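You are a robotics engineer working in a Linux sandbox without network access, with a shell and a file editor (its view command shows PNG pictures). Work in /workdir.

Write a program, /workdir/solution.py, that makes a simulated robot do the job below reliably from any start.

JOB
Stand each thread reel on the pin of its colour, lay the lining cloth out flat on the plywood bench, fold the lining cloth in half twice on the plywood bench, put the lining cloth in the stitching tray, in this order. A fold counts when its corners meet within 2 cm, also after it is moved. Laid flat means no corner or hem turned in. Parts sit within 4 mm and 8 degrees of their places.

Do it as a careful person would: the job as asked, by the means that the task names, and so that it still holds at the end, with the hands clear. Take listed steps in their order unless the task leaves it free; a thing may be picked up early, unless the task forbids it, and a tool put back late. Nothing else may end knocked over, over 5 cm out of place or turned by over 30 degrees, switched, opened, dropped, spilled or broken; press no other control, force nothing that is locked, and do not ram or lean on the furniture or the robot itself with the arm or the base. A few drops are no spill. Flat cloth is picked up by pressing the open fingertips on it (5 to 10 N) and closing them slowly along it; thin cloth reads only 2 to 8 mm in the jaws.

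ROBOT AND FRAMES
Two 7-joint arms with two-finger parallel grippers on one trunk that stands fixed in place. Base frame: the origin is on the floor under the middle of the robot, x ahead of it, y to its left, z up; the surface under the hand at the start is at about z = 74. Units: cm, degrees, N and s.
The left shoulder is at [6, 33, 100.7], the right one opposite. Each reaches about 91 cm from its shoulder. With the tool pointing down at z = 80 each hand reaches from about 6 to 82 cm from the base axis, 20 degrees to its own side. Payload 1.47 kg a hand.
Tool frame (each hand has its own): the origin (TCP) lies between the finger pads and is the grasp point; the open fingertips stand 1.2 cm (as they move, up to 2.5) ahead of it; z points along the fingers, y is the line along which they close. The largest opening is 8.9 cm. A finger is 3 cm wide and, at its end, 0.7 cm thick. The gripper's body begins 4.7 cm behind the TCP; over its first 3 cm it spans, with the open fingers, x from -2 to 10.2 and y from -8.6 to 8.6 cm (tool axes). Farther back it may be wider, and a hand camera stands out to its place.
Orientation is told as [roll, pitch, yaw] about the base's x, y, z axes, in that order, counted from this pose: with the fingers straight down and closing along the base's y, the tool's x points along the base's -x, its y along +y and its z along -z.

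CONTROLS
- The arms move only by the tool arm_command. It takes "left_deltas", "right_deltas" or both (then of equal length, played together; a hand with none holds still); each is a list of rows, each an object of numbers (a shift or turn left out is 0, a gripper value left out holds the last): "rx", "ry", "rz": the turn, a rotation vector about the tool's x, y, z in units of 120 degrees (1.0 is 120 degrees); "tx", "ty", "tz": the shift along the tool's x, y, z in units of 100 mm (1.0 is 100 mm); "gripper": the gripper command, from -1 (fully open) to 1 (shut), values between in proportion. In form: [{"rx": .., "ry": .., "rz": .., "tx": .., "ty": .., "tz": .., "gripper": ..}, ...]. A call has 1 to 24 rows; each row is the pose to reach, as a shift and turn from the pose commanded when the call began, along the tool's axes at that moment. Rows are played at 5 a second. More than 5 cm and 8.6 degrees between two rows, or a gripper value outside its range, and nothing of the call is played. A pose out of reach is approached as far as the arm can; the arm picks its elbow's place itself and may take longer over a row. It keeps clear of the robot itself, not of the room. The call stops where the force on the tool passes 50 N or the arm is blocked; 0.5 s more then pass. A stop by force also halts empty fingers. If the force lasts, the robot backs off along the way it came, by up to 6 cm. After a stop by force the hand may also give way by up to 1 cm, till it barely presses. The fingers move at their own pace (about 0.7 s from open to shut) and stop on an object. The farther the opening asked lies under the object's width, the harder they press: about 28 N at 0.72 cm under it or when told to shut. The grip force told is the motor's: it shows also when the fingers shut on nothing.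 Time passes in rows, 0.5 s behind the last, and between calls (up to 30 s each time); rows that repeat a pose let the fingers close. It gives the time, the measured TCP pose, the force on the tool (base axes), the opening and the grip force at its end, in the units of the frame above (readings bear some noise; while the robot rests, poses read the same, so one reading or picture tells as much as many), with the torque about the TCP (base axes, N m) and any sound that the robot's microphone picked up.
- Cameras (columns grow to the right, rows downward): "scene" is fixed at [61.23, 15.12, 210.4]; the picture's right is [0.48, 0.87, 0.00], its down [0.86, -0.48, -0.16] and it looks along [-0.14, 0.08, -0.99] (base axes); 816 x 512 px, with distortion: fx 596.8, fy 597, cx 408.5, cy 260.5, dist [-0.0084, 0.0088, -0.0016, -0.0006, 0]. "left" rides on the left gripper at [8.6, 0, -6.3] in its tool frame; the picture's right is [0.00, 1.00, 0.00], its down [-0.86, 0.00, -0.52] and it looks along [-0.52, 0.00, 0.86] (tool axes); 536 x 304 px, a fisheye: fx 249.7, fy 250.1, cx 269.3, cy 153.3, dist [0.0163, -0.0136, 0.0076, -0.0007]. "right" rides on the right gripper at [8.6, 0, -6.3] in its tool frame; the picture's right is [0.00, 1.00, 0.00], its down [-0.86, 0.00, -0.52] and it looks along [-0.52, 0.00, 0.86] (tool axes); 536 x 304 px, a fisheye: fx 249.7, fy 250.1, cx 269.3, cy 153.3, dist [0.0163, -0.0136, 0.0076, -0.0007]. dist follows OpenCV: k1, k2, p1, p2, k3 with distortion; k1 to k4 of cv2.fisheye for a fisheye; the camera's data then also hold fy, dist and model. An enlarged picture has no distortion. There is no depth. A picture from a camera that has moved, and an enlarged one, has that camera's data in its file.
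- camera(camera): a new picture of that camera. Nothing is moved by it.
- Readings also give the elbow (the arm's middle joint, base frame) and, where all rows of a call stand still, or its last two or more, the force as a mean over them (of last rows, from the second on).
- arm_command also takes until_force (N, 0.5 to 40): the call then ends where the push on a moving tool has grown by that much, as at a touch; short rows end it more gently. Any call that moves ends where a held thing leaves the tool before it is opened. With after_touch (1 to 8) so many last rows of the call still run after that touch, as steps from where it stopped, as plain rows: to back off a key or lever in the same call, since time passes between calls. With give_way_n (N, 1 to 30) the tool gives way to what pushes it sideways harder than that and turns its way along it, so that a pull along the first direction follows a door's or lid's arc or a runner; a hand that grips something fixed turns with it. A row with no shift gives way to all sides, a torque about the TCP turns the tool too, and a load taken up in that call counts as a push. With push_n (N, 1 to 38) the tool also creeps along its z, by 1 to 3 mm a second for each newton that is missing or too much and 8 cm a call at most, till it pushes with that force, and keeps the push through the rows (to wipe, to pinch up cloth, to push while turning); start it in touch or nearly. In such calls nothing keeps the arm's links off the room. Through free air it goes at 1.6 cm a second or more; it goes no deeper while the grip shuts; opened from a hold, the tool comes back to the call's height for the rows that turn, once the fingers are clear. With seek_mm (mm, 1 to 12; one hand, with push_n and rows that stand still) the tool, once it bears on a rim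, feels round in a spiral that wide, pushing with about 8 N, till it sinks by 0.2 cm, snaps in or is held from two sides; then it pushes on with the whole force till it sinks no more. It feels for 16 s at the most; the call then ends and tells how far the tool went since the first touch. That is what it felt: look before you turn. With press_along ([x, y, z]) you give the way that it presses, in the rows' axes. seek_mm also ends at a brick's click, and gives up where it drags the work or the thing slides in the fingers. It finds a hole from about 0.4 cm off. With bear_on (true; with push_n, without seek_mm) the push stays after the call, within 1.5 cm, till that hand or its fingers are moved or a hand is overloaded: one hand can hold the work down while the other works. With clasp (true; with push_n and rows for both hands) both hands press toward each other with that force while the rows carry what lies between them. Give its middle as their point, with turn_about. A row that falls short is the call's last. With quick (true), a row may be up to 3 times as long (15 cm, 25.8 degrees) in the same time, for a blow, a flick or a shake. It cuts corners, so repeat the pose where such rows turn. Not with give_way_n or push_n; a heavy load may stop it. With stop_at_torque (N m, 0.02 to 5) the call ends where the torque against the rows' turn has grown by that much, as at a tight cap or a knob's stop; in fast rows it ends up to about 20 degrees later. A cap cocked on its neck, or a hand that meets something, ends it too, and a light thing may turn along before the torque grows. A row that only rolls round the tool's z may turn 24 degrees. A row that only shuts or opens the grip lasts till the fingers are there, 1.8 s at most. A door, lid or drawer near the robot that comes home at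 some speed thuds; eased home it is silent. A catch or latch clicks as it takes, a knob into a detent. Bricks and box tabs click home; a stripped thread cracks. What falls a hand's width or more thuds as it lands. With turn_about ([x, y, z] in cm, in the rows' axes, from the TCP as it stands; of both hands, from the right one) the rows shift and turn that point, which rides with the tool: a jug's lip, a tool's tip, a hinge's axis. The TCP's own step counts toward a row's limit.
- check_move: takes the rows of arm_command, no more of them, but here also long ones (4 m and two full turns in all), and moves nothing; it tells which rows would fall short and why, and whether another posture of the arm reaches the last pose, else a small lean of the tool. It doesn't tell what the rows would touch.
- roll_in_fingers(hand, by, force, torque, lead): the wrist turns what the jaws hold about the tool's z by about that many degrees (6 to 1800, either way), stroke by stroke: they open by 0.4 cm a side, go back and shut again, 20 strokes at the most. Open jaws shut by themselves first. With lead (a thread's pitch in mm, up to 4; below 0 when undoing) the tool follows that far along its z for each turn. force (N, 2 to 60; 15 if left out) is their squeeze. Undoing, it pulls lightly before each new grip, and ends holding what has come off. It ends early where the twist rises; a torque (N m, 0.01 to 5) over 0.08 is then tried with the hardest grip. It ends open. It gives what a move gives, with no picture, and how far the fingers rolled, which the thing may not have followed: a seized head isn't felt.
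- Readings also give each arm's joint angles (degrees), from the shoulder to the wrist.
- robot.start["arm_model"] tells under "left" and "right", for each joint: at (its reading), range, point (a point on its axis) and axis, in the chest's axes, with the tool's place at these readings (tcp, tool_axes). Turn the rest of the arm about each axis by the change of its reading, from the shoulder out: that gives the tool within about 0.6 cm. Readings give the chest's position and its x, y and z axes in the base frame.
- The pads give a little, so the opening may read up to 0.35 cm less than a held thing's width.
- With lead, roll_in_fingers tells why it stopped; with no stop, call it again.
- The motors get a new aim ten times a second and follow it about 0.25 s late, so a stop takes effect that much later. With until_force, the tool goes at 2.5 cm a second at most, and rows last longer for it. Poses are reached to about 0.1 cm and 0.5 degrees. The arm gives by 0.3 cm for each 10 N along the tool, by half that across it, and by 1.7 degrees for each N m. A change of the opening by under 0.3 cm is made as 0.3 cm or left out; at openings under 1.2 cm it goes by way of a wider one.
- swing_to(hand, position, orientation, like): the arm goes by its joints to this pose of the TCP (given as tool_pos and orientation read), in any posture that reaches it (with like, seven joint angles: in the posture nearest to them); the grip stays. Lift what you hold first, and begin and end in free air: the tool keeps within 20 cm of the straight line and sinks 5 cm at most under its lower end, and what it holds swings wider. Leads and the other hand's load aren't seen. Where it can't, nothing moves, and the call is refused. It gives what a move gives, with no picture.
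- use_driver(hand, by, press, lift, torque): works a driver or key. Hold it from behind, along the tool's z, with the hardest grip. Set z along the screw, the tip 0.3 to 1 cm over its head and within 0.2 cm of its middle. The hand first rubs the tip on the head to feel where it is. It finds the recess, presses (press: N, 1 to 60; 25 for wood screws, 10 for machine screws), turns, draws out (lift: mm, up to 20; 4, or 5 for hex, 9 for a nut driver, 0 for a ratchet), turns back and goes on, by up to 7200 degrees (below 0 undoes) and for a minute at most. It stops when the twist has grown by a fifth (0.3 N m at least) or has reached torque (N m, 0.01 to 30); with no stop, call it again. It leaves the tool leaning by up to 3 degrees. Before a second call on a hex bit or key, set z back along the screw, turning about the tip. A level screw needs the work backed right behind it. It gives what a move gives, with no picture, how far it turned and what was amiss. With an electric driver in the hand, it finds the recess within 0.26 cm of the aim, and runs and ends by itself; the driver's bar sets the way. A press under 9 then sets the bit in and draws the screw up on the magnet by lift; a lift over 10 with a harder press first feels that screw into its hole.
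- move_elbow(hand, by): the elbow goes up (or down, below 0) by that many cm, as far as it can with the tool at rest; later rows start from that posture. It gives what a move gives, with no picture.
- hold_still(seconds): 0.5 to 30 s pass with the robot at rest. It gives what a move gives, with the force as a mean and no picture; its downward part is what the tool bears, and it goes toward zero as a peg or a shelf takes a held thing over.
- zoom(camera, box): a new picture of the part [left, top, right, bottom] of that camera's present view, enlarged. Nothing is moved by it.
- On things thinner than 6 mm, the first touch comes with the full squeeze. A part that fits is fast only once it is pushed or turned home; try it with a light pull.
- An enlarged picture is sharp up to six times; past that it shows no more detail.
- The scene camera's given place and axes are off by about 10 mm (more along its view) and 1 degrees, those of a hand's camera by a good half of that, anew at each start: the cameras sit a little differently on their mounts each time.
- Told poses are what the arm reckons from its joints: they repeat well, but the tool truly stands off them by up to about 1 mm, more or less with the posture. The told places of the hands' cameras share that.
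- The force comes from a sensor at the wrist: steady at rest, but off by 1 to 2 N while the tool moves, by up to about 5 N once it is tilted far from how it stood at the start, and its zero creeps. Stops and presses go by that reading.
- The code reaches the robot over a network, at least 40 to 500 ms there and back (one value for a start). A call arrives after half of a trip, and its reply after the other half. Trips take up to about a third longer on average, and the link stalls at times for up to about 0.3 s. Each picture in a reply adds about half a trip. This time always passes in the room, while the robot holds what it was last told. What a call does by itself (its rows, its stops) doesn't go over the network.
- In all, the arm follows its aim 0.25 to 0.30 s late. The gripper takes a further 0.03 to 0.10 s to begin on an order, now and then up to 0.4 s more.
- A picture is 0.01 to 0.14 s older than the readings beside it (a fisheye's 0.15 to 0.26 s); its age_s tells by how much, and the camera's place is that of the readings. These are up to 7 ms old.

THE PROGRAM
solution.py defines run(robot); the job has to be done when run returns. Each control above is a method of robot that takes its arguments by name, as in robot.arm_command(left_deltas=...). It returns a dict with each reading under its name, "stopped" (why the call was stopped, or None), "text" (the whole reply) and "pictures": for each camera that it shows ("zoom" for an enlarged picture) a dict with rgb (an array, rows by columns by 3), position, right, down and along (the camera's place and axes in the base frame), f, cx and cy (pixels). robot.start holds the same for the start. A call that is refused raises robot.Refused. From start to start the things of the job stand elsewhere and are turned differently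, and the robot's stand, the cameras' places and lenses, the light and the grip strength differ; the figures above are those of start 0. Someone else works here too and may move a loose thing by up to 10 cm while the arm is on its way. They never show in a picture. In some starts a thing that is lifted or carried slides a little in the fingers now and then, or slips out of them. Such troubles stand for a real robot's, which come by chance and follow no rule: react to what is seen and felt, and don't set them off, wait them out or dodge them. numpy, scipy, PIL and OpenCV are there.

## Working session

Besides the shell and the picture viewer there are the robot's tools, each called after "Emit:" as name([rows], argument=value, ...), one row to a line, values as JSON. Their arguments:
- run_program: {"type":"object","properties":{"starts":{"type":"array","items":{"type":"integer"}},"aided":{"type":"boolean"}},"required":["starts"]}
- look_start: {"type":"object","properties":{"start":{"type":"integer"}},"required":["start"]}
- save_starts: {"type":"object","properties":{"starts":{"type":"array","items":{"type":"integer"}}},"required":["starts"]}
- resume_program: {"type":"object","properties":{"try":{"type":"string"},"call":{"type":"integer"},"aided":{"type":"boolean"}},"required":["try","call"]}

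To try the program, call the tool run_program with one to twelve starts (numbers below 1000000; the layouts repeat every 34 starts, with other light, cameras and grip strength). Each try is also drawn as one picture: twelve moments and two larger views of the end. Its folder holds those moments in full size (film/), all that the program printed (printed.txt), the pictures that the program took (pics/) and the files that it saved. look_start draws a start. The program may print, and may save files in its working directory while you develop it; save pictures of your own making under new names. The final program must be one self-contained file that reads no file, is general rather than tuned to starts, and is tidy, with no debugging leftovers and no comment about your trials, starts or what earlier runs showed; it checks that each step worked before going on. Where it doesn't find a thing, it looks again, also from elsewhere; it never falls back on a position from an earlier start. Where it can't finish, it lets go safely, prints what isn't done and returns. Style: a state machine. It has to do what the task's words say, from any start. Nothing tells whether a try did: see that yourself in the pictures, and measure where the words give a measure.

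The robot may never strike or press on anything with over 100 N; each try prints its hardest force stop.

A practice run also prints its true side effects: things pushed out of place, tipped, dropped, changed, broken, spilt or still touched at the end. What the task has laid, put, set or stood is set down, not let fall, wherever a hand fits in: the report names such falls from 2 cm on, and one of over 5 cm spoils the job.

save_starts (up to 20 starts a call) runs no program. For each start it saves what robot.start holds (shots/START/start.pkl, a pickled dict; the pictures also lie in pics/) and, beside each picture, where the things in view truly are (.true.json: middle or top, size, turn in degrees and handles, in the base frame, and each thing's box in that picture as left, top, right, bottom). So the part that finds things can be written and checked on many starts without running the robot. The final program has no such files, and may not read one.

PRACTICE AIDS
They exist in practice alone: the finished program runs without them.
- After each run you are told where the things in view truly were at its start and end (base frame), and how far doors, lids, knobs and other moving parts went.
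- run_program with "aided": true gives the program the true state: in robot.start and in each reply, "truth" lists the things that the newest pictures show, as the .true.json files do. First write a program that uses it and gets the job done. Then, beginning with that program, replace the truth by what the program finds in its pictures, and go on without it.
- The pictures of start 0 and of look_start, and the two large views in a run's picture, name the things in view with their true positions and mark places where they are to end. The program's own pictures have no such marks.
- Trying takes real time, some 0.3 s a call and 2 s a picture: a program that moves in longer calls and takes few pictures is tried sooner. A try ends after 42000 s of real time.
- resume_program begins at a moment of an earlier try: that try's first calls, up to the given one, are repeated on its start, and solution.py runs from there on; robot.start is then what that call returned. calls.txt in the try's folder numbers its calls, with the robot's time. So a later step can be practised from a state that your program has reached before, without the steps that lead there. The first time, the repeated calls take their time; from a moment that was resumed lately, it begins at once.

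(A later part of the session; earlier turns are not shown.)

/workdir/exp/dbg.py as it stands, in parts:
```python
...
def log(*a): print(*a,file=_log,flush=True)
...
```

```bash
cd /workdir; cat src/e_outline.py src/f_world.py
```

```text
# ---------------------------------------------------------------- seeing the cloth

def cloth_share(seen):
    """From 0 beside the red cloth to 1 on it; a half on its edge."""
    return np.nan_to_num(np.clip(seen[..., 1] / 0.84, 0, 1) * (seen[..., 2] < 0.17 + 0.25 * seen[..., 1]))


def largest_patch(mask):
    labels, count = ndimage.label(ndimage.binary_opening(mask, iterations=2))
    if not count:
        return labels > 0
    patch = labels == 1 + np.bincount(labels.ravel())[1:].argmax()
    return ndimage.binary_fill_holes(ndimage.binary_dilation(patch, iterations=3, mask=mask))


def fit_line(points):
    """A point of the line through points, its way from first to last, and how far they stray from it."""
    middle = points.mean(0)
    _, spread, axes = np.linalg.svd(points - middle, full_matrices=False)
    return middle, axes[0] * np.sign(axes[0] @ (points[-1] - points[0]) + 1e-9), spread[1] / math.sqrt(len(points))


def crossing(a, a_way, b, b_way):
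    return a + a_way * ((b - a) @ across(b_way)) / (a_way @ across(b_way) + 1e-9)


@dataclass
class Tip:
    """A point of the cloth's outline that juts out. ways: along the outline, ahead and back.
    quality: from 0 to 1, how much it looks like a free corner of the cloth."""
    index: int
    point: np.ndarray
    ways: tuple
    quality: float


class Outline:
    """The cloth as a view shows it in the plan. rim: points around it, anticlockwise, STEP apart."""

    STEP = 0.25

    def __init__(self, view, low, high, z=BENCH_Z + CLOTH_THICKNESS):
        self.grid = Grid(low, high, 0.125)
        seen = cv2.GaussianBlur(np.nan_to_num(view.tones_at(self.grid.points(z))), (0, 0), 0.8)
        self.mask = largest_patch(cloth_share(seen) > 0.5)
        self.area = self.mask.sum() * self.grid.cell ** 2
        if self.area < 60.0:
            raise Setback("the lining cloth is not to be seen")
        contours, _ = cv2.findContours(self.mask.astype(np.uint8), cv2.RETR_EXTERNAL, cv2.CHAIN_APPROX_NONE)
        rim = ndimage.gaussian_filter1d(self.grid.place(max(contours, key=len)[:, 0, ::-1]), 1.0, axis=0, mode="wrap")
        run = np.concatenate([[0.0], np.cumsum(length(np.diff(rim, axis=0)))])
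        self.rim = np.column_stack([np.interp(np.arange(0.0, run[-1], self.STEP), run, line) for line in rim.T])
        self.depth = ndimage.distance_transform_edt(self.mask) * self.grid.cell
        lightness = seen[..., 0]
        self.creases = np.abs(cv2.GaussianBlur(lightness, (0, 0), 1.0) - cv2.GaussianBlur(lightness, (0, 0), 3.0))

    def stretch(self, index, start, end):
        """The rim's points between two distances along it from a point."""
        steps = np.linspace(start, end, round(abs(end - start) / self.STEP) + 1) / self.STEP
        return self.rim[(index + np.round(steps).astype(int)) % len(self.rim)]

    @cached_property
    def tips(self):
        ahead, back = unit(np.roll(self.rim, -8, 0) - self.rim), unit(self.rim - np.roll(self.rim, 8, 0))
        turn = np.degrees(np.arctan2((across(back.T).T * ahead).sum(1), (back * ahead).sum(1)))
        return [self.tip(k) for k in np.flatnonzero((turn > 30) & (turn == ndimage.maximum_filter1d(turn, 21, mode="wrap")))]

    def tip(self, index):
        (a, ahead, a_stray), (b, back, b_stray) = (fit_line(self.stretch(index, 0.75 * s, 5.0 * s)) for s in (1, -1))
        point = self.rim[index]
        angle = (bearing(back) - bearing(ahead)) % 360
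        blunt = length(crossing(a, ahead, b, back) - point)
        inside = point + Grid((0.0, 0.0), (6.0, 6.0), 0.25).points(0.0)[..., :2] @ np.array([ahead, back])
        inside = inside[self.grid.read(self.depth, inside) > 0.9]
        creased = np.mean(self.grid.read(self.creases, inside) > 0.02) if len(inside) else 1.0
        quality = (np.interp(angle, (15, 50, 78, 100, 125, 160), (0.5, 0.8, 1.0, 1.0, 0.3, 0.1))
                   * np.interp(blunt, (0.4, 1.2), (1.0, 0.5))
                   * np.interp(a_stray + b_stray, (0.08, 0.3), (1.0, 0.6))
                   * np.interp(creased, (0.02, 0.3), (1.0, 0.6)))
        return Tip(index, point, (ahead, back), float(quality))

    def worth(self, a, b):
        """How likely it is that the cloth falls open when it hangs from two tips: most of all if
        a whole edge runs from the one to the other."""
        apart = length(a.point - b.point)
        run = self.STEP * min((a.index - b.index) % len(self.rim), (b.index - a.index) % len(self.rim))
        whole = max(np.interp(run - side, (-9.0, -1.0, 1.0, 5.0), (0.0, 1.0, 1.0, 0.0)) * weight
                    for side, weight in zip(CLOTH_SIDES, (1.0, 0.85)))
        straight = np.interp(apart / run, (0.82, 0.95, 0.99), (0.0, 0.8, 1.0))
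        return (a.quality + b.quality + min(a.quality, b.quality)) * (0.4 + whole * straight) * min(apart / 32.0, 1.0)

    @cached_property
    def corners(self):
        """Those of the four-sided figure that fits the rim, anticlockwise."""
        corners = cv2.boxPoints(cv2.minAreaRect(self.rim.astype(np.float32))).astype(float)
        for tolerance in (3.0, 1.0):
            sides = []
            for a, b in zip(corners, np.roll(corners, -1, 0)):
                along, off = Frame(a, bearing(b - a)).local(self.rim).T
                near = (np.abs(off) < tolerance) & (along > tolerance) & (along < length(b - a) - tolerance)
                sides.append(fit_line(self.rim[near])[:2] if near.sum() > 20 else (a, unit(b - a)))
            corners = np.array([crossing(*sides[k - 1], *sides[k]) for k in range(4)])
        return corners

    def whole_corners(self):
        """Where the corners of a nearly flat cloth would be if none of it were turned in, each
        with the ways of its edges. What is missing is put on the more creased side."""
        box = cv2.boxPoints(cv2.minAreaRect(self.rim.astype(np.float32))).astype(float)
        frame = Frame(box.mean(0), bearing(box[1] - box[0]))
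        half = np.abs(frame.local(box[0]))
        cells = np.argwhere((self.creases > 0.02) & (self.depth > 0.9))
        creases = frame.local(self.grid.place(cells))
        ends = np.array([[(creases[:, k] * sign > half[k] - 7.0).sum() + 20.0 for k in (0, 1)] for sign in (-1, 1)]) ** 2
        sizes = min((np.array(CLOTH_SIDES)[::k] for k in (1, -1)),
                    key=lambda sizes: 10 * np.maximum(2 * half - sizes - 1.5, 0).sum() + np.abs(sizes - 2 * half) @ (1 - ends.sum(0) / ends.sum()))
        missing = np.maximum(sizes - 2 * half, 0.0) * ends / ends.sum(0)
        (a, b), (c, d) = -half - missing[0], half + missing[1]
        whole = frame.place([(a, b), (c, b), (c, d), (a, d)])
        if np.abs(np.sort(self.sides) - np.repeat(CLOTH_SIDES, 2)).max() < 0.8:
            whole = self.corners
        return [(whole[k], unit(whole[k - 3] - whole[k]), unit(whole[k - 1] - whole[k]), length(whole[k - 3] - whole[k]))
                for k in range(4)]

    def shortfall(self, point):
        """The way from a point to the cloth; none if it is on it."""
        inside = cv2.pointPolygonTest(self.rim.astype(np.float32), tuple(map(float, point)), False) > 0
        return (self.rim[length(self.rim - point).argmin()] - point) * (not inside)

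    @property
    def sides(self):
        return length(np.roll(self.corners, -1, 0) - self.corners)

    @property
    def unevenness(self):
        """How far the rim and its four-sided figure are apart at the most."""
        figure = self.corners.astype(np.float32)
        return max(max(abs(cv2.pointPolygonTest(figure, tuple(point), True)) for point in self.rim[::2]),
                   length(self.rim[:, None] - self.corners).min(0).max())


# ---------------------------------------------------------------- the workplace

HAND_CAMERA, HAND_CAMERA_AIM = np.array([8.6, 0.0, -6.3]), unit([-0.42, 0.0, 0.91])
TRAVEL_Z = 91.0


class Workplace:
    """What is known of the bench and the things on it, and the ways to look at them."""

    def __init__(self, body):
        self.body = body
        pictures = body.robot.start["pictures"]
        self.cameras = {name: Camera(name, pictures[name]) for name in ("scene", *HANDS)}
        self.first_views = [self.view(name, pictures[name]) for name in self.cameras]
        self.corner = find_bench(self.first_views)
        self.doubt = 2.0
        self.tray = self.board = None
        self.standing, self.seated, self.heap = {}, set(), []
        self.parkings = {}

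    @property
    def bounds(self):
        return self.corner, self.corner + [BENCH_DEPTH, BENCH_WIDTH]

    def pin(self, colour):
        return self.tray.place(PINS[COLOURS.index(colour)])

    def seat(self, colour):
        """Where the top of a reel is on its pin."""
        return at(self.pin(colour), SEATED_TOP_Z)

    def reel_tops(self, but=None):
        tops = {**self.standing, **{colour: self.seat(colour) for colour in self.seated}}
        return [top for colour, top in tops.items() if colour != but]

    def ground(self, xy):
        """The height of what a reel stands on at a place."""
        if (np.abs(self.tray.local(xy)) < TRAY_HALF).all():
            return DISC_Z if self.tray.local(xy)[1] > PIN_ROW - 3.4 else TRAY_FLOOR_Z
        on_board = self.board and (np.abs(self.board.local(xy)) < BOARD_HALF).all()
        return BENCH_Z + BOARD_THICKNESS if on_board else BENCH_Z

    def furniture(self):
        """The walls along the bench's left and far edges, the shelf on struts over its far right
        corner, the robot's own stand and all that is behind it."""
        (_, right), (far, left) = self.bounds
        return [block((50.0, left + 50.3), (200.0, 50.0), rounding=self.doubt),
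                block((far + 50.0, 0.0), (50.0, 200.0), rounding=self.doubt),
                block((far, right), (28.5, 35.0), 130.0, 113.5, rounding=self.doubt),
                *[block((far, right + aside), (out, 1.0), 130.0, low, rounding=self.doubt)
                  for aside in (3.2, 31.7) for out, low in ((8.0, 103.0), (15.0, 107.0), (22.0, 110.5))],
                block((4.0, 0.0), (11.5, 48.0), BENCH_Z + 1.0),
                block((-5.0, 0.0), rounding=3.0),
                block((-67.0, 0.0), (50.0, 200.0))]

    def blocks(self, but=None):
        """All that the hands must keep off, but for one reel."""
        blocks = self.furniture() + self.heap
        blocks += [block(top, top=top[2], rounding=REEL_RADIUS) for top in self.reel_tops(but)]
        blocks += [block(pin, top=PIN_TOP_Z, rounding=0.3) for pin in self.tray.place(PINS)] + self.board_blocks()
        x, y = np.subtract(TRAY_HALF, 0.5)
        for middle, half in (((x, 0), (0, y)), ((-x, 0), (0, y)), ((0, -y), (x, 0)), ((0, y), (x, 0))):
            blocks.append(block(self.tray.place(middle), half, TRAY_RIM_Z, yaw=self.tray.yaw, rounding=0.5))
        return blocks + [block(self.pin("white"), (x, 3.4), DISC_Z, yaw=self.tray.yaw)]

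    def board_blocks(self):
        board = self.board
        return [block(board.centre, BOARD_HALF, BENCH_Z + BOARD_THICKNESS, yaw=board.yaw)] if board else []

    def in_tray(self, points):
        return (np.abs(self.tray.local(points) - TRAY_BAY) < np.add(TRAY_BAY_HALF, 0.5)).all()

    def overall(self, height=86.0):
        """The furniture, and a layer over the whole bench that covers whatever may be on it."""
        return self.furniture() + [block(np.mean(self.bounds, 0), (BENCH_DEPTH / 2, BENCH_WIDTH / 2), height)]

    def go(self, route):
        self.body.travel(route, self.overall())

    def view(self, name, picture):
        body = self.body
        arms = [body.arm[h].balls(body.joints(h)[None], body.opening(h)) for h in HANDS]
        return View(self.cameras[name], picture, [ball for middles, radii in arms for ball in zip(middles[0], radii)])

    def look(self, name):
        return self.view(name, self.body.call("camera", camera=name)["pictures"][name])

    def look_closer(self, points):
        """An enlarged picture of the scene that covers some points."""
        whole = self.first_views[0]
        pixels = whole.pixels(points, anywhere=True).reshape(-1, 2)
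        low = np.clip(pixels.min(0), 0, whole.size - 60)
        box = [int(v) for v in (*low, *np.clip(pixels.max(0), low + 60, whole.size))]
        return self.view("scene", self.body.call("zoom", camera="scene", box=box)["pictures"]["zoom"])

    def nearer_hand(self, point):
        return min(HANDS, key=lambda hand: length(point[:2] - self.body.arm[hand].shoulder[:2]))

    def look_at(self, hand, target, turn=0.0, tilt=25.0, distance=28.0):
        """Points a hand's camera at a target, as nearly from the asked side as the arm can."""
        outward = self.body.arm[hand].outward(target)
        options = []
        for t, lean, far in itertools.product(range(-100, 101, 20), (0, 12, 25, 40, 55), (0, 5, 12)):
            pose = Pose.tilted(target, outward + t, lean)
            pose = pose.shifted(-pose.axes @ (HAND_CAMERA + (distance + far) * HAND_CAMERA_AIM))
            behind = max(0.0, self.corner[0] - pose.pos[0])
            options.append((abs(t - turn) + abs(lean - tilt) + 4 * far + 10 * behind, [pose]))
        self.go(self.body.best_route(hand, options, MAX_OPENING, self.overall()))
        return self.look(hand)

    def parking(self, hand):
        """A place on a hand's own side, out of the other's way and the scene camera's view."""
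        if (hand, self.doubt) not in self.parkings:
            arm, options = self.body.arm[hand], []
            for facing, reach, z in itertools.product(range(-20, 61, 10), (25, 30, 36), (95, 101)):
                pos = at(arm.shoulder[:2] + reach * way(SIDE[hand] * facing), z)
                options.append((2 * abs(reach - 30) - z / 3 - facing, [Pose.tilted(pos, SIDE[hand] * (facing - 15))]))
            lane = Grid(self.corner + [2.0, 20.0], self.corner + [50.0, 97.0], 1.5).points(BENCH_Z)

            def price(route):
                middles, radii = arm.balls(route.postures, PINCH_OPENING)
                view = View(self.cameras["scene"], self.first_views[0].picture, zip(middles[0], radii))
                return route.price + 3 * view.hidden(lane).sum()

            routes = self.body.routes(hand, options, MAX_OPENING, self.overall())
            self.parkings[hand, self.doubt] = min(routes, key=lambda route: (route.room < 0, price(route)))
        return self.parkings[hand, self.doubt]

    def park(self, hand):
        route = self.parking(hand)
        if length(self.body.pose(hand).pos - route.keys[0].pos) > 1.0:
            self.go(route)

    def loose_tops(self, view, reach=200.0):
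        """The reel tops over the bench in a view but for those at the pins, which a pin on a pale disc may feign."""
        low, high = np.clip(view.position[:2] + [[-reach], [reach]], *self.bounds)
        pins = self.tray.place(PINS)
        return [(top, colour) for top, colour in find_reel_tops(view, low - 1.0, high + 1.0)
                if length(pins - view.slid(top, DISC_Z)[:2]).min() > DISC_RADIUS
                and length(pins - view.slid(top, SEATED_TOP_Z)[:2]).min() > REEL_RADIUS]

    def calibrate(self, views):
        """Adjusts the cameras and the places of tray and reels till all their lines of sight meet."""
        tops = [(view, top, colour) for view in views for top, colour in self.loose_tops(view)]
        named = [(top, colour) for view, top, colour in tops if colour and length(top - view.position) < 70.0]
        reels = {colour: np.median([top for top, c in named if c == colour], 0) for _, colour in named}
        sightings = []
        for view in views:
            tray = find_tray(view, self.tray.centre - 30.0, self.tray.centre + 30.0)
            seen = {COLOURS.index(colour): disc for colour, disc in (find_discs(view, tray) if tray else {}).items()}
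            for k, guess in enumerate(reels.values(), len(PINS)):
                near = min((top for v, top, _ in tops if v is view), key=lambda t: length(t - guess), default=guess + 9)
                if length(near - guess) < (4.5 if view.camera.name == "scene" else 3.0):
                    seen[k] = near
            if seen:
                sightings.append((view, list(seen), view.pixels(list(seen.values()), anywhere=True)))
        doubts = np.concatenate([camera.doubt for camera in self.cameras.values()])

        def misses(unknowns, heights, height_doubt, tolerance):
            errors, tray, places = np.split(unknowns, [len(doubts), len(doubts) + 3])
            for camera, error in zip(self.cameras.values(), errors.reshape(3, -1)):
                camera.error = error
            self.tray, self.standing = Frame(tray[:2], tray[2]), dict(zip(reels, places.reshape(-1, 3)))
            marks = np.vstack([at(self.tray.place(PINS), DISC_Z), places.reshape(-1, 3)])
            off = np.vstack([view.pixels(marks[seen], anywhere=True) - pixels for view, seen, pixels in sightings]) / 0.5
            off /= np.sqrt(1 + length(off) / tolerance + (length(off) / (3 * tolerance)) ** 2)[:, None]
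            return np.concatenate([errors / doubts, (places[2::3] - heights) / height_doubt, off.ravel()])

        unknowns = np.concatenate([0 * doubts, self.tray.centre, [self.tray.yaw], *reels.values()])
        for height_doubt, tolerance in ((0.5, 20.0), (0.03, 3.0)):
            heights = np.array([self.ground(self.standing.get(c, reels[c])) + REEL_HEIGHT for c in reels])
            unknowns = least_squares(misses, unknowns, args=(heights, height_doubt, tolerance), max_nfev=10).x
            misses(unknowns, heights, height_doubt, tolerance)
            self.board = find_board([v for v in views if v.camera.name != "right"], *self.bounds, self.tray)
        self.corner, self.doubt = find_bench(self.first_views + views[-1:]), 0.0

    def fit_tray(self, middles):
        """Moves the tray so that its pins are under the middles of their colours."""
        if middles:
            own = np.array([PINS[COLOURS.index(colour)] for colour in middles])
            seen = np.array(list(middles.values()))[:, :2]
            yaw = bearing((own[:, 0] - own[:, 0].mean()) @ seen) if len(middles) > 2 else self.tray.yaw
            self.tray = Frame(seen.mean(0) - Frame(np.zeros(2), yaw).place(own.mean(0)), yaw)

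    def note_tray(self, view):
        """Brings the tray's place up to date. Returns the free discs and the seated tops that show."""
        def marks(tray):
            tops = find_seated(view, tray)
            discs = {c: middle for c, middle in find_discs(view, tray).items() if c not in self.seated | set(tops)}
            return len(discs) + len(tops), tray, discs, tops

        found = marks(self.tray)
        if found[0] < 3:
            middle = self.pin("white")
            rough = find_tray(view, middle - 28.0, middle + 28.0, self.seated, self.tray.yaw + np.arange(-60, 61, 2))
            found = max(found, marks(rough or self.tray), key=lambda option: option[0])
        _, self.tray, discs, tops = found
        self.fit_tray({**discs, **tops})
        return discs, tops

    def note_reels(self, view):
        """Brings the places of the standing reels in a hand's view up to date. Returns their colours."""
        seen = set()
        for top, colour in self.loose_tops(view, 26.0):
            z = self.ground(top) + REEL_HEIGHT
            if gaps(at(top, BENCH_Z), self.heap) > 2.0 or top[2] < z + 0.7:
                top = view.slid(top, z)
            lost = set(COLOURS) - self.seated - set(self.standing)
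            known = [c for c, old in self.standing.items() if length((top - old)[:2]) < 2.4]
            if known and colour not in lost:
                colour = known[0]
            elif len(lost) == 1 and not colour:
                colour, = lost
            if colour and colour not in self.seated | seen:
                self.standing = {c: old for c, old in self.standing.items() if c not in known} | {colour: top}
                seen.add(colour)
        return seen

    def note_heap(self, view):
        """Covers the cloth with blocks that grow higher toward its middle."""
        grid = Grid(*self.bounds, 0.5)
        inside = ndimage.distance_transform_edt(largest_patch(cloth_share(view.tones_at(grid.points(76.0))) > 0.5))
        cells = np.argwhere(inside[::7, ::7] > 1) * 7
        self.heap = [block(grid.place(cell), top=min(83.0, 77.5 + 0.6 * inside[tuple(cell)]), rounding=2.0)
                     for cell in cells]

    def cloth_outline(self):
        for hand in HANDS:
            self.park(hand)
        grid = Grid(self.bounds[0] - 4.0, self.bounds[1], 0.5)
        points = grid.points(BENCH_Z)
        scene = self.look("scene")
        self.note_tray(scene)
        points = points[largest_patch(cloth_share(scene.tones_at(points)) > 0.5)]
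        if not len(points):
            raise Setback("the lining cloth is not to be seen")
        view = self.look_closer(points[::5, None] + at(4.0 * spokes(8), 0.0))
        return Outline(view, points.min(0) - 4.0, points.max(0) + 4.0, self.ground(points.mean(0)) + CLOTH_THICKNESS)
```

```bash
cd /workdir; cat exp/dbg.py exp/quick.py exp/x5.py exp/res.py dev/mkres.py
```

```text
import time as _time, json as _json, traceback as _tb
np.set_printoptions(precision=2,suppress=True,linewidth=200)
_t0=_time.time()
_log=open('log.txt','w')
_n=[0]
LIMIT=[3300,900]
class _Watchdog(BaseException): pass
_states=[0]; _cloth=[0]
def log(*a): print(*a,file=_log,flush=True)
def truth(b,name): return [t for t in b.readings.get('truth',[]) if t['name']==name]
def cloth_truth(b):
    c=truth(b,'lining cloth')
    return c[0] if c else None
_jl=open('joints.jsonl','w')
_call=Body.call
def _logged(self,control,**a):
    if _time.time()-_t0>LIMIT[0] or _n[0]>LIMIT[1]:
        log('WATCHDOG'); raise _Watchdog()
    _n[0]+=1; before={h:self.joints(h) for h in HANDS}
    try: r=_call(self,control,**a)
    except self.robot.Refused as e:
        log(f'  #{_n[0]} REFUSED',e); raise
    _jl.write(_json.dumps({'n':_n[0],'control':control,'args':a,**{k:v for k,v in r.items() if k not in('pictures',)}})+'\n'); _jl.flush()
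    if control in('camera','zoom'):
        log(f"  #{_n[0]} {control} {a['camera']}")
        for p in r['pictures'].values(): p['n']=_n[0]
        return r
    s=f"  #{_n[0]} [{r.get('time_s',0):.1f}s real {_time.time()-_t0:.0f} cpu {_time.process_time():.0f}] {control[:5]} { {k:v for k,v in a.items() if isinstance(v,(int,float))} or ''}"
    for h in HANDS:
        if h+'_deltas' in a or a.get('hand')==h:
            p=self.pose(h); s+=f" {h[0].upper()} {p.pos} h{p.heading:.0f} l{np.round(p.lean)} w{self.opening(h)} F{self.force(h)}"
            if 'like' in a: s+=f" dq {np.abs(self.joints(h)-before[h]).max():.0f} off {np.abs(self.joints(h)-a['like']).max():.1f}"
    log(s)
    ex=[l for l in r['text'].split('\n') if not l.startswith(('left_','right_','chest','time_s','left joints','right joints','taken','stops so far','hardest'))]
    if ex: log('       ',' '.join(ex)[:260])
    c=cloth_truth(self)
    if c and _cloth[0] and control=='arm_command': log('      C',' '.join(','.join(map(str,p)) for p in c['own_corners']),c['lies_open'],c['top_z'])
    return r
Body.call=_logged
_enter=Job.enter
def _entered(self,state):
    _states[0]+=1
    if _states[0]>600 or _time.time()-_t0>LIMIT[0]:
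        log('WATCHDOG'); raise _Watchdog()
    log('STATE',state.__name__,*([self.colour,self.hand,self.tilt,self.spot] if 'reel' in state.__name__ else []))
    try: nxt=_enter(self,state)
    except (Setback,self.body.robot.Refused) as e:
        log('SETBACK',e); raise
    except Exception:
        log('CRASH',_tb.format_exc()); raise
    if state.__name__=='begin_cloth': _cloth[0]=1
    if state.__name__=='look_at_cloth':
        o=self.cloth; c=cloth_truth(self.body)
        log(f'  LOOK #{_n[0]} area {o.area:.0f} sides {o.sides} uneven {o.unevenness:.1f} folds {self.folds} closed {np.round(self.closed,1).tolist()} stuck {self.tries["stuck"]}',c and (c['lies_open'],c['own_corners']))
    if state.__name__ in('survey','begin_cloth'):
        p=self.place
        for c in p.cameras.values(): log('CAM',c.name,c.error)
        log('PLACE',p.corner,p.tray,p.board,p.standing)
        _json.dump({'cams':{c.name:[c.error.tolist(),c.wood.tolist()] for c in p.cameras.values()},'corner':p.corner.tolist(),'tray':[*p.tray.centre,p.tray.yaw],'board':p.board and [*p.board.centre,p.board.yaw]},open('calib.json','w'))
    if state.__name__=='find_reel': log('  LYING',self.lying,self.place.standing.get(self.colour))
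    if self.body.readings.get('truth') and 'reel' in state.__name__ and state.__name__ not in('choose_reel','plan_reel'):
        log('  TRUTH',[(*t['centre'],t['tilt']) for t in truth(self.body,'thread reel')])
    return nxt
Job.enter=_entered
_pinch=Job.pinch
def _pinched(self,grips):
    _pinch(self,grips)
    for h,(p,t) in grips.items(): log(f'  PINCH {h} spot {p.spot} in {bearing(p.sweep):.0f} layers {p.layers} ridge {p.step is None} open {p.opening} F {p.force} h{t.heading:.0f} lean {np.round(t.lean)} -> w {self.body.opening(h)}')
Job.pinch=_pinched
_stroke=Job.stroke
def _stroked(self,grips):
    for h,(p,t) in grips.items(): log(f'  SPREAD {h} spot {p.spot} in {bearing(p.sweep):.0f} open {p.opening:.1f} F {p.force} h{t.heading:.0f} lean {np.round(t.lean)}')
    _stroke(self,grips)
Job.stroke=_stroked
_letgo=Job.let_cloth_go
def _letgone(self,grips,iron):
    w=getattr(self,'way_laid',None)
    log(f'  LETGO iron {iron} flip {self.turning_over} wanted_away {self.away}',w and f'width {w[1]:.1f} away {w[2]} drag {w[3]} yaw {w[0].yaw}',*[f'{h} {p.spot} h{t.heading:.0f} l{np.round(t.lean)}' for h,(p,t) in grips.items()])
    _letgo(self,grips,iron)
Job.let_cloth_go=_letgone
_run=run
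def run(robot):
    try: _run(robot)
    except _Watchdog: print('WATCHDOG')

# practice only: stand the loose reels aside instead of pinning them
def _choose(self):
    p=self.place
    for c in COLOURS:
        if self.tries[c]<8 and (c not in p.standing or p.standing[c][1]<p.board.centre[1]-5):
            self.colour=c; self.tries[c]+=1
            if c not in p.standing: return self.find_reel
            for tilt in GRIP_TILTS:
                if not self.reel_route('left',p.standing[c],tilt,REEL_OPENING): continue
                for x in (52,58,46,64,40):
                    s=at([x,p.board.centre[1]+10],79.6)
                    if min(length(s[:2]-t[:2]) for t in p.standing.values())>5 and self.reel_route('left',s,tilt,REEL_OPENING):
                        self.hand,self.tilt,self.spot='left',tilt,s; return self.take_reel
            return self.choose_reel
    return self.begin_cloth
_choose.__name__='choose_reel'
Job.choose_reel=_choose

LIMIT[:]=[6000,3000]
_rng=np.random.default_rng()
_c=lambda *a:a[_rng.integers(len(a))]
def draw():
    c=_c
    P.update(opening=(c(4.5,5.5),c(6.,8.5,8.5)),force=(10.,c(8.,14.)),lean=(c(0.,20.,35.),c(0.,20.,35.)),drag=(c(0.,1.),c(0.,1.)),inset=(2.,c(1.2,2.)),
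             first=c(True,True,False),prelift=c(0.,5.),carryforce=c(10.,16.),carryopen=c(6.,8.5),corner=c(2.6,3.4),bisect=c(True,True,False),heapbisect=c(False,False,True),
             iron=c(True,True,False),laydrag=c(3.,6.),flip=True,step=c(-.15,0.),rows=11)
    log('PARAM',P)
draw()
_tf=open('trials.jsonl','w')
_tried=[False]
def _opts(self,hand,pinch,outboard,tilt):
    out=[]
    for side,more in itertools.product((90,-90),(0,7,-7,16,-16)):
        turn=self.body.arm[hand].unwound(Pose.tilted(at(pinch.spot,BENCH_Z),bearing(pinch.sweep)+side,more).leaning(-tilt*outboard))
        g=pinch.pose(turn,pinch.opening,BENCH_Z)
        out.append((3*abs(more)+10*(way(turn.heading)@outboard<0),[g.at_height(TRAVEL_Z),g,g.raised(6)],(pinch,turn)))
    return out
def trial_cloth(self):
    c=_c; body=self.body
    inward=unit(self.closed[0]); depth=self.cloth.sides.min()
    todo=[float(x) for x in _rng.permutation([-11.4,-5.7,5.7,11.4])]+(['a','b'] if _rng.random()<.35 else [])
    for off in todo:
        T=np.array(cloth_truth(body)['own_corners'])[:,:2]; o=np.argsort(T@across(inward)); a,b=T[o[:2]].mean(0),T[o[2:]].mean(0)
        edge=unit(b-a); inw=across(edge)*np.sign(across(edge)@inward)
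        v=dict(kind=c('along','along','along','along','first','first','out','diag'),opening=c(5.,6.5,8.5),force=c(6.,10.,20.),tilt=c(0,0,18),inset=c(.5,1.2,2.,4.),rows=c(4,11,11,20),step=c(None,None,0.),off=off,prelift=0.,corner=0)
        if isinstance(off,str):
            p,e=(a,edge) if off=='a' else (b,-edge)
            v.update(kind=c('cbis','cbis','cout','calong'),tilt=0,corner=c(2.6,3.4),step=None); h=unit(inw+e)
            if v['kind']=='cbis': v['opening']=2*v['corner']-1; pinch=Pinch(p+v['corner']*h,across(h),v['opening'],v['force'],2)
            elif v['kind']=='cout': v.update(opening=5.5,step=0.); pinch=Pinch(p+2*e+4*inw,inw,5.5,v['force'],2,0.)
            else: v.update(opening=5.5,step=0.); pinch=Pinch(p+4*e+2*inw,e,5.5,v['force'],2,0.)
            outboard=-h
        else:
            base=(a+b)/2+off*edge; outboard=-inw
            if v['kind']=='first': v.update(tilt=0,step=None,prelift=c(0.,5.),inset=c(1.2,2.))
            if v['tilt']: v['inset']=c(1.7,2.5)
            if v['kind'] in('along','first'): pinch=Pinch(base+v['inset']*inw,edge,v['opening'],v['force'],2,v['step'])
            else:
                s=inw if v['kind']=='out' else unit(inw+edge*np.sign(-off)); v.update(tilt=0,step=0.,inset=c(2.,3.5)); v['opening']=(v['inset']+1.5)/(s@inw)+(1.5 if v['kind']=='diag' else 0)
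                pinch=Pinch(base+v['inset']*inw,s,v['opening'],v['force'],2,0.)
        if v['kind']=='first':
            other=Pinch(base+(depth-2.)*inw,edge,v['opening'],10.,2)
            plans=[self.cloth_routes({h:_opts(self,h,pinch,outboard,0),OTHER[h]:_opts(self,OTHER[h],other,inw,0)}) for h in HANDS]
        else: plans=[self.cloth_routes({h:_opts(self,h,pinch,outboard,v['tilt'])}) for h in HANDS]
        routes=min(filter(None,plans),key=total_price,default=None)
        if not routes: log('  TRIAL noroute',v); continue
        self.approach(routes); grips={r.hand:r.note for r in routes}; hand=[h for h in grips if grips[h][0] is pinch][0]
        if len(routes)==2:
            self.pinch({OTHER[hand]:grips[OTHER[hand]]}); v['wother']=body.opening(OTHER[hand])
            if v['prelift']: body.move({OTHER[hand]:body.pose(OTHER[hand]).raised(v['prelift'])},speed=8.)
        P['rows']=v['rows']; self.pinch({hand:grips[hand]}); P['rows']=11
        v.update(w0=body.opening(hand),n=_n[0],hand=hand,cam=float(way(grips[hand][1].heading)@outboard),lean=float(length(grips[hand][1].lean)),T0=T.tolist(),spot=pinch.spot.tolist(),inw=inw.tolist())
        body.move({hand:body.pose(hand).raised(4.),'wait':.2},speed=8.)
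        v.update(w1=body.opening(hand),T1=cloth_truth(body)['own_corners']); body.call('camera',camera=hand); v['pic']=_n[0]
        _tf.write(_json.dumps(v)+'\n'); _tf.flush(); log('  TRIAL',v['kind'],v['w0'],v['w1'])
        body.move({h:p.pose(t,0.,BENCH_Z+.7) for h,(p,t) in grips.items()},speed=8.)
        self.holding={}
        legs=[{**{h:p.pose(t,o,z) for h,(p,t) in grips.items()},'open':dict.fromkeys(grips,o),'speed':3.} for o,z in [(2.2,BENCH_Z+.7),*[(o,BENCH_Z) for o in np.linspace(2.2,min(pinch.opening+.4,8.9),6)]]]
        body.move(*legs,{h:p.pose(t,pinch.opening,BENCH_Z+3) for h,(p,t) in grips.items()},{h:p.pose(t,pinch.opening,TRAVEL_Z-2) for h,(p,t) in grips.items()})
    return self.look_at_cloth
Job.trial_cloth=trial_cloth
_look=Job.look_at_cloth
def _look2(self):
    n=_look(self)
    if n is None: log('DONE'); self.closed,self.smoothed,n=[],0,self.lift_cloth
    if self.folds==0: _tried[0]=_rng.random()<.4
    if self.folds==1 and not _tried[0]: _tried[0]=True; n=self.trial_cloth
    draw()
    return n
_look2.__name__='look_at_cloth'
Job.look_at_cloth=_look2
MOST_SECONDS=9000

MOMENTS={'011_10:98': {'cams': {'scene': [[0.12410646593807426, 0.3398008452759611, -0.5873313429007013, -0.46366623232082277, 0.2317711665355106, -0.3947098500648455, -0.22112379855579284], [4.8266448974609375, 0.14518213272094727, -0.2724146842956543]], 'left': [[-0.5877730301465836, 0.13944372906575658, -0.12698386522266608, -0.1714939342814012, 0.786171527497895, 0.06378579996854056, -0.021594025499207532], [4.968422889709473, 0.10071420669555664, -0.2617063522338867]], 'right': [[0.05692658304900399, -0.2917532165879353, 0.4837810976851109, 0.24037677015794146, -0.1486191043192839, -0.3877686434697727, -0.44396683277281007], [4.938292026519775, 0.11625957489013672, -0.2702903747558594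]]}, 'corner': [20.0, -57.5], 'tray': [53.448917956735855, -29.034912124251345, 289.21116580865043], 'board': [41.5, 43.0, 168.0], 't': 245.6}, '011_2:72': {'cams': {'scene': [[0.25503824122173196, -0.030252463592569917, -0.32988729629526375, -0.30571366761121865, -0.05847530146084181, 0.22721936950630048, -0.09176425954895692], [4.8685712814331055, 0.08280563354492188, -0.27593135833740234]], 'left': [[0.08606531912960547, -0.04012181534868843, 0.17999310939940155, 0.16003863822163727, -0.5388066395903296, -0.47440916011326273, -0.13432307713288996], [4.850399494171143, 0.1400890350341797, -0.32892513275146484]], 'right': [[-0.002780285123808983, 0.2670098243678839, 1.9126275484969872, -0.03630805452096165, -0.35521881197483274, -0.17211669235589758, 0.0018178020125566507], [4.679656505584717, 0.13146305084228516, -0.331357479095459]]}, 'corner': [25.0, -62.5], 'tray': [63.248622665728206, -34.266296423399275, 211.34774315557186], 'board': [46.0, 34.5, 171.0], 't': 162.1}, '011_13:56': {'cams': {'scene': [[0.05552796903687729, 0.08585750036431791, 1.960451377863098, -0.7865649855760765, 0.15501925303179387, 0.08660356036345193, 0.7028720576829557], [4.831399440765381, 0.14763593673706055, -0.28223228454589844]], 'left': [[-0.10644580828736497, -0.4578811231599372, -0.6805178682897576, -0.006540092538075506, -0.04429530933897082, 0.1404379541384433, 0.3812221868964446], [4.897063732147217, 0.12812089920043945, -0.2925248146057129]], 'right': [[0.041666249619270276, -0.23511587441939905, 0.5017228125521439, -0.3076214844628306, -0.021824106173752217, 0.6083957246034306, 0.17681324208840063], [4.8330912590026855, 0.1862506866455078, -0.33213376998901367]]}, 'corner': [24.5, -52.5], 'tray': [55.997101776574084, -23.76912542559392, 275.7173798739614], 'board': [47.0, 44.0, 177.0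], 't': 107.5}}
class _Proxy:
    def __init__(s,r,start): s._r,s.start=r,start
    def __getattr__(s,k): return getattr(s._r,k)
def resumed(robot):
    st=dict(robot.start); st.update(robot.hold_still(seconds=.5)); pics={}
    for c in('left','right','scene'):
        r=robot.camera(camera=c); pics[c]=r['pictures'][c]
    st['pictures']=pics; st['truth']=r.get('truth',[])
    name=min(MOMENTS,key=lambda k:abs(MOMENTS[k]['t']+2-st['time_s'])); M=MOMENTS[name]; log('MOMENT',name,st['time_s'])
    global find_bench,_t0
    _t0=_time.time()
    fb=find_bench; find_bench=lambda v:np.array(M['corner'])
    j=Job(_Proxy(robot,st)); p=j.place; find_bench=fb
    for c,(e,w) in M['cams'].items(): p.cameras[c].error=np.array(e); p.cameras[c].wood=np.array(w,np.float32)
    p.doubt=0.; p.tray=Frame(np.array(M['tray'][:2]),M['tray'][2]); p.board=M['board'] and Frame(np.array(M['board'][:2]),M['board'][2])
    for t in truth(j.body,'stitching tray'):
        if 'centre' in t and length(np.array(t['centre'][:2])-p.tray.centre)>1.5: log('TRAY MOVED',t)
    for c,t in zip(COLOURS,truth(j.body,'thread reel')):
        if t['centre'][2]>78.5: p.seated=set(COLOURS)
        else: p.standing[c]=np.array(t['centre'])+[0,0,2.8]
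    _json.dump({k:v for k,v in M.items() if k!='t'},open('calib.json','w'))
    j.begin_cloth(); _cloth[0]=1
    return name,j
def CT(j): return np.array(cloth_truth(j.body)['own_corners'])
def run(robot):
    try: experiment(*resumed(robot))
    except _Watchdog: print('WATCHDOG')
    except Exception: log('CRASH',_tb.format_exc()); print(_tb.format_exc()[-600:])
"""mkres.py run:call ... -> exp/res.py with the calibrations of those moments"""
import sys,json
M={}
for a in sys.argv[1:]:
    run,n=a.split(':'); D='/workdir/runs/'+run.replace('_','_start')
    J={j['n']:j for j in map(json.loads,open(D+'/joints.jsonl'))}
    k=max(i for i in J if i<=int(n) and 'left_width' in J[i])
    M[a]=dict(json.load(open(D+'/calib.json')),t=J[k]['time_s'])
open('/workdir/exp/res.py','w').write('\nMOMENTS='+repr(M)+'''
class _Proxy:
    def __init__(s,r,start): s._r,s.start=r,start
    def __getattr__(s,k): return getattr(s._r,k)
def resumed(robot):
    st=dict(robot.start); st.update(robot.hold_still(seconds=.5)); pics={}
    for c in('left','right','scene'):
        r=robot.camera(camera=c); pics[c]=r['pictures'][c]
    st['pictures']=pics; st['truth']=r.get('truth',[])
    name=min(MOMENTS,key=lambda k:abs(MOMENTS[k]['t']+2-st['time_s'])); M=MOMENTS[name]; log('MOMENT',name,st['time_s'])
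    global find_bench,_t0
    _t0=_time.time()
    fb=find_bench; find_bench=lambda v:np.array(M['corner'])
    j=Job(_Proxy(robot,st)); p=j.place; find_bench=fb
    for c,(e,w) in M['cams'].items(): p.cameras[c].error=np.array(e); p.cameras[c].wood=np.array(w,np.float32)
    p.doubt=0.; p.tray=Frame(np.array(M['tray'][:2]),M['tray'][2]); p.board=M['board'] and Frame(np.array(M['board'][:2]),M['board'][2])
    for t in truth(j.body,'stitching tray'):
        if 'centre' in t and length(np.array(t['centre'][:2])-p.tray.centre)>1.5: log('TRAY MOVED',t)
    for c,t in zip(COLOURS,truth(j.body,'thread reel')):
        if t['centre'][2]>78.5: p.seated=set(COLOURS)
        else: p.standing[c]=np.array(t['centre'])+[0,0,2.8]
    _json.dump({k:v for k,v in M.items() if k!='t'},open('calib.json','w'))
    j.begin_cloth(); _cloth[0]=1
    return name,j
def CT(j): return np.array(cloth_truth(j.body)['own_corners'])
def run(robot):
    try: experiment(*resumed(robot))
    except _Watchdog: print('WATCHDOG')
    except Exception: log('CRASH',_tb.format_exc()); print(_tb.format_exc()[-600:])
''')
```

```bash
cd /workdir; for d in runs/015_start*; do grep -a "real" $d/log.txt | tail -1 | cut -c1-60; done; ls -lt --time-style=full-iso runs | head -30 | cut -c30-; cat dev/dry3.py dev/ed.py par.sh dev/par.sh 2>/dev/null | head -90
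```

```text
  #704 [1833.1s real 6025 cpu 92] arm_c  L [31.78 29.4  79.0
  #679 [1931.6s real 6017 cpu 82] arm_c  L [43.19 26.94 76.9
  #754 [1906.7s real 6033 cpu 61] arm_c  L [ 53.14  30.57 12
  #724 [1851.8s real 6005 cpu 74] arm_c  L [68.51 26.79 90.7
  #716 [1874.5s real 6004 cpu 84] arm_c  L [33.4  20.82 76.7
  #778 [2137.8s real 6009 cpu 87] arm_c  L [32.95 23.47 77.7
  #662 [1948.4s real 6000 cpu 64] swing  L [31.93 48.01 95.0
  #667 [1809.1s real 6013 cpu 66] arm_c  L [29.88 20.61 77.6
  #793 [2002.7s real 6018 cpu 108] arm_c  L [ 54.56  27.21 1
  #810 [2150.6s real 6007 cpu 74] arm_c  L [35.97 11.67 90.6
  #765 [2095.6s real 6005 cpu 61] arm_c  L [58.37 24.28 76.6
  #695 [2060.6s real 6006 cpu 56] arm_c  R [58.55 -2.45 76.6

 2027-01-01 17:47:34.880244386 +0000 015_start13
 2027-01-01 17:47:21.344243967 +0000 015_start1
 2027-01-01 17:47:20.088243928 +0000 015_start2
 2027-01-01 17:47:14.900243768 +0000 015_start9
 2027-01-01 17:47:08.432243568 +0000 015_start17
 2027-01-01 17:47:02.180243375 +0000 015_start8
 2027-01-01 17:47:01.864243365 +0000 015_start3
 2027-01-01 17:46:59.644243296 +0000 015_start10
 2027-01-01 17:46:49.932242996 +0000 015_start22
 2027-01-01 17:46:05.816241632 +0000 015_start16
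 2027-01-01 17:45:53.184241241 +0000 015_start4
 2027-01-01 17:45:43.148240931 +0000 015_start20
 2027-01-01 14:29:34.227877049 +0000 014_start9
 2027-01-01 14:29:34.223877049 +0000 014_start11
 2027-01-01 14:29:34.223877049 +0000 014_start2
 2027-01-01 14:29:34.219877049 +0000 014_start3
 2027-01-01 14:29:34.219877049 +0000 014_start6
 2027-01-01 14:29:34.215877049 +0000 014_start13
 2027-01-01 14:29:34.211877049 +0000 014_start1
 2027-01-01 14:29:34.211877049 +0000 014_start10
 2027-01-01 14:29:34.207877049 +0000 014_start20
 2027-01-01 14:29:34.203877049 +0000 014_start17
 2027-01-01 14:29:34.203877049 +0000 014_start19
 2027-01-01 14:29:34.183877048 +0000 014_start16
 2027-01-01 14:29:31.779876974 +0000 012_start10
 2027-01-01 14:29:31.775876973 +0000 013_start10
 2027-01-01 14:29:27.867876853 +0000 011_start20
 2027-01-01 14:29:27.863876853 +0000 011_start9
 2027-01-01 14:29:27.859876852 +0000 011_start1
from dry import *
import types
class Fake:
    def __init__(s,C): s.C=np.array(C,np.float32)
    def tones_at(s,P):
        m=np.ones(P.shape[:-1],bool); C=s.C
        sg=np.sign(across(C[1]-C[0])@(C[2]-C[1]))
        for a,b in zip(C,np.roll(C,-1,0)): m&=sg*((b-a)[0]*(P[...,1]-a[1])-(b-a)[1]*(P[...,0]-a[0]))>0
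        return np.stack([m*0+.5,m*.84,m*0.],-1).astype(np.float32)
def outline(C): return G['Outline'](Fake(C),C.min(0)-4,C.max(0)+4)
def stretchy(j):
    at_=j.body.attempt
    def att(*legs,**o):
        if o.get('until_force')==2.5: legs=[{h:j.body.pose(h).shifted([0,SIDE[h]*1.5]) for h in HANDS}]
        return at_(*legs,**o)
    j.body.attempt=att
def park(p):
    for h in HANDS: p.park(h)
if __name__=='__main__':
  for n in map(int,sys.argv[1:]):
    m,j,p,C=dry_job(n,.4); C=C[:,:2]; out=[n]; t0=time.process_time(); stretchy(j)
    try:
        # a flat cloth with a corner turned in
        D=np.array([C[0],C[1],C[2]+5*unit(C[1]-C[2]),C[2]+5*unit(C[3]-C[2]),C[3]])
        park(p); j.cloth=outline(D); S=j.strokes(); k=[]; st=j.stroke; j.stroke=lambda g:(k.append(g),st(g)); j.smooth_cloth(); out.append(f'smooth {len(k)}/{len(S)} '+' '.join(f'{bearing(s.sweep):.0f}:{s.opening:.0f}' for s in S))
        for sm in (1,0):
            park(p); j.smoothed=sm; j.lift_cloth(); out.append('lift '+' '.join(f'{g[0].spot.round()}{"B" if g[0].step is None else "S"}' for g in j.holding.values())+f' away{j.away}'); j.lay_cloth(); out.append(f'lay w{j.way_laid[1]:.0f} away{j.way_laid[2]} d{j.way_laid[3]}')
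        j.cloth=outline(C); j.folds=0; j.closed=[]
        for f in (0,1):
            park(p); m.held=(.2,.4)[f]
            pr,R,cl=j.plan_fold(j.cloth.corners,f)
            if not R: out.append('NOFOLD'); break
            j.plan_fold=lambda *a:(pr,R,cl); j.fold_cloth(); del j.plan_fold
            a,b=[r.keys[-3].tips[:2] for r in R]; half=length(a-b)/2+2; hang=R[0].keys[2].tips[2]-75
            C=Frame((a+b)/2,bearing(-cl[-1])).place([(-1.5,-half),(hang-1.5,-half),(hang-1.5,half),(-1.5,half)])
            out.append(f'f{f} {pr:.0f} in{bearing(R[0].note[0].sweep):.0f} way{bearing(-cl[-1]):.0f} {2*half:.0f}x{hang:.0f}')
            j.cloth=outline(C); j.folds=f+1
        else:
            park(p)
            r=j.carry_route(j.cloth.corners,j.closed); out.append(f'carry {r and (r.hand,round(r.price))}'); j.carry_cloth()
    except G['Setback'] as e: out.append(repr(e))
    print(*out,f'{time.process_time()-t0:.0f}s',sep=' | ',flush=True)
def sub(f,a,b,c=1):
    f='/workdir/'+f; s=open(f).read(); assert a in s,(f,a); open(f,'w').write(s.replace(a,b,c))
def cut(f,a,b,new):
    f='/workdir/'+f; s=open(f).read(); i=s.index(a); j=s.index(b,i) if b else len(s); open(f,'w').write(s[:i]+new+s[j:])
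#!/bin/bash
# run a script over layouts 0..33 on two cores
cd /workdir/dev; export OMP_NUM_THREADS=1 OPENBLAS_NUM_THREADS=1
timeout 400 python $1 $(seq 0 16) > ../tmp/m1 2>&1 &
timeout 400 python $1 $(seq 17 33) > ../tmp/m2 2>&1; wait; cat ../tmp/m1 ../tmp/m2
```

```bash
cd /workdir; python - <<'E'
import re,glob,collections
T=collections.defaultdict(list)
for d in glob.glob('runs/015_start*'):
    st=None;t0=c0=r0=0;t=c=r=0
    for l in open(d+'/log.txt',errors='ignore'):
        m=re.search(r'\[([\d.]+)s real (\d+) cpu (\d+)\]',l)
        if m: t,r,c=map(float,m.groups())
        if l.startswith('STATE'):
            if st: T[st].append((t-t0,r-r0,c-c0))
            st=l.split()[1];t0,r0,c0=t,r,c
import numpy as np
for k,v in T.items(): print(k,len(v),np.mean(v,0).round(1),np.sum(v,0).round(0))
E
cat dev/ev.py dev/looks.py | head -80
```

```text
survey 12 [28.8 34.8  2.3] [345. 417.  28.]
choose_reel 35 [0. 0. 0.] [0. 0. 0.]
take_reel 23 [11.3 16.   1.8] [259. 369.  42.]
set_reel_down 23 [ 9.5 12.8  0.2] [219. 294.   5.]
begin_cloth 12 [0. 0. 0.] [0. 0. 0.]
look_at_cloth 552 [5.8 4.9 0.1] [3204. 2721.   59.]
lift_cloth 352 [23.4 82.8  0.9] [ 8254. 29149.   313.]
lay_cloth 316 [10.9 58.8  0.4] [ 3443. 18577.   129.]
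smooth_cloth 134 [32.9 57.8  0.6] [4407. 7745.   85.]
recover_cloth 51 [ 7.7 26.6  0.1] [ 394. 1358.    3.]
fold_cloth 41 [ 33.4 122.5   5.1] [1369. 5022.  211.]
trial_cloth 14 [ 96.5 372.7   1.4] [1351. 5218.   20.]
carry_cloth 4 [ 29.  154.5   1.8] [116. 618.   7.]
"""events of a run's cloth stage"""
import re,glob,sys,json,ast,numpy as np
np.set_printoptions(precision=1,suppress=True,linewidth=200)
def events(run):
    """list of states: dict(name, lines, C0, C1, P, t, look)"""
    out=[];C=None;P=None;t=0;n=0;cur=None
    for l in open(f'/workdir/runs/{run}/log.txt'):
        m=re.match(r'  #(\d+)(?: \[([\d.]+)s)?',l)
        if m: n=int(m.group(1)); t=float(m.group(2) or t)
        if l.startswith('PARAM'): P=ast.literal_eval(l[6:])
        elif l.startswith('STATE'): cur=dict(name=l.split()[1].replace('_cloth',''),lines=[],Cs=[],C0=C,P=P,t=t,n=n,run=run); out.append(cur)
        elif l.startswith('      C '):
            C=np.array([[float(x) for x in p.split(',')] for p in l.split()[1:5]]); cur['Cs'].append((n,t,C))
        elif l.startswith('  LOOK'):
            m=re.search(r'area (\d+).*uneven ([\d.]+) folds (\w+)',l); cur.update(area=int(m.group(1)),u=float(m.group(2)),f=m.group(3),nl=n)
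            k=re.search(r'\(([\d.]+), (\[\[.*\]\])\)',l)
            if k: C=np.array(ast.literal_eval(k.group(2))); cur['open']=float(k.group(1))
        if cur is not None: cur['lines'].append(l); cur['C1']=C
    return out
def runs(N): return [d.split('/')[-1] for d in sorted(glob.glob(f'/workdir/runs/{N}_start*'),key=lambda d:int(d.split('start')[-1]))]
def pinches(e):
    return [(m.group(1),np.array(m.group(2).split(),float),float(m.group(3)),m.group(4)=='True',float(m.group(5))) for l in e['lines'] for m in [re.match(r'  PINCH (\w+) spot \[(.*?)\] in (-?\d+).*ridge (\w+).* w ([\d.]+)',l)] if m]
"""montage of the outline pictures: looks.py NNN starts... [min=area]"""
from lib import *
from PIL import Image
args=[a for a in sys.argv[2:] if '=' not in a]; kw=dict(a.split('=') for a in sys.argv[2:] if '=' in a)
S=int(kw.get('size',330)); C=int(kw.get('cols',6)); ims=[]
for d in sorted(glob.glob(f'/workdir/runs/{sys.argv[1]}_start*'),key=lambda d:int(d.split('start')[-1])):
    run=os.path.basename(d); st=run.split('start')[-1]
    if args and st not in args: continue
    V=None
    for l in open(d+'/log.txt'):
        m=re.match(r'  LOOK #(\d+) area (\d+).*uneven ([\d.]+) folds (\w+)',l)
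        if not m: continue
        if 'f' in kw and m.group(4)[0] not in kw['f'] and int(m.group(2))<int(kw.get('min',9999)): continue
        V=V or run_views(run); n=max(k for k in V.ns if k<=int(m.group(1)) and V.J[k]['control']=='zoom'); v=V[n]
        g=Grid((15,-70),(105,70),.5); P=g.points(74.2); P=P[largest_patch(cloth_share(v.tones_at(P))>.5)][:,:2]
        c=(P.min(0)+P.max(0))/2; h=(P.max(0)-P.min(0)).max()/2+3
        g=Grid(c-h,c+h,2*h/S); px=np.nan_to_num(v.pixels(g.points(74.2)),nan=-5).astype(np.float32)
        im=cv2.remap(v.rgb,px,None,cv2.INTER_LINEAR)[:S,:S].copy()
        for t in V.J[n].get('truth',[]):
            if t['name']=='lining cloth':
                for p in t['own_corners']: cv2.circle(im,tuple(((np.array(p[:2])-g.low)/g.cell).astype(int)[::-1].tolist()),3,(0,255,255),1)
        im=np.ascontiguousarray(im[::-1,::-1]); cv2.putText(im,f'{st}#{n} f{m.group(4)[0]} u{m.group(3)}',(3,14),0,.5,(0,0,255),1); ims.append(im)
ims=ims[int(kw.get('skip',0)):][:int(kw.get('n',30))]
while len(ims)%C: ims.append(ims[0]*0)
Image.fromarray(np.vstack([np.hstack(ims[i:i+C]) for i in range(0,len(ims),C)])).save('/workdir/tmp/a.png'); print(len(ims))
```

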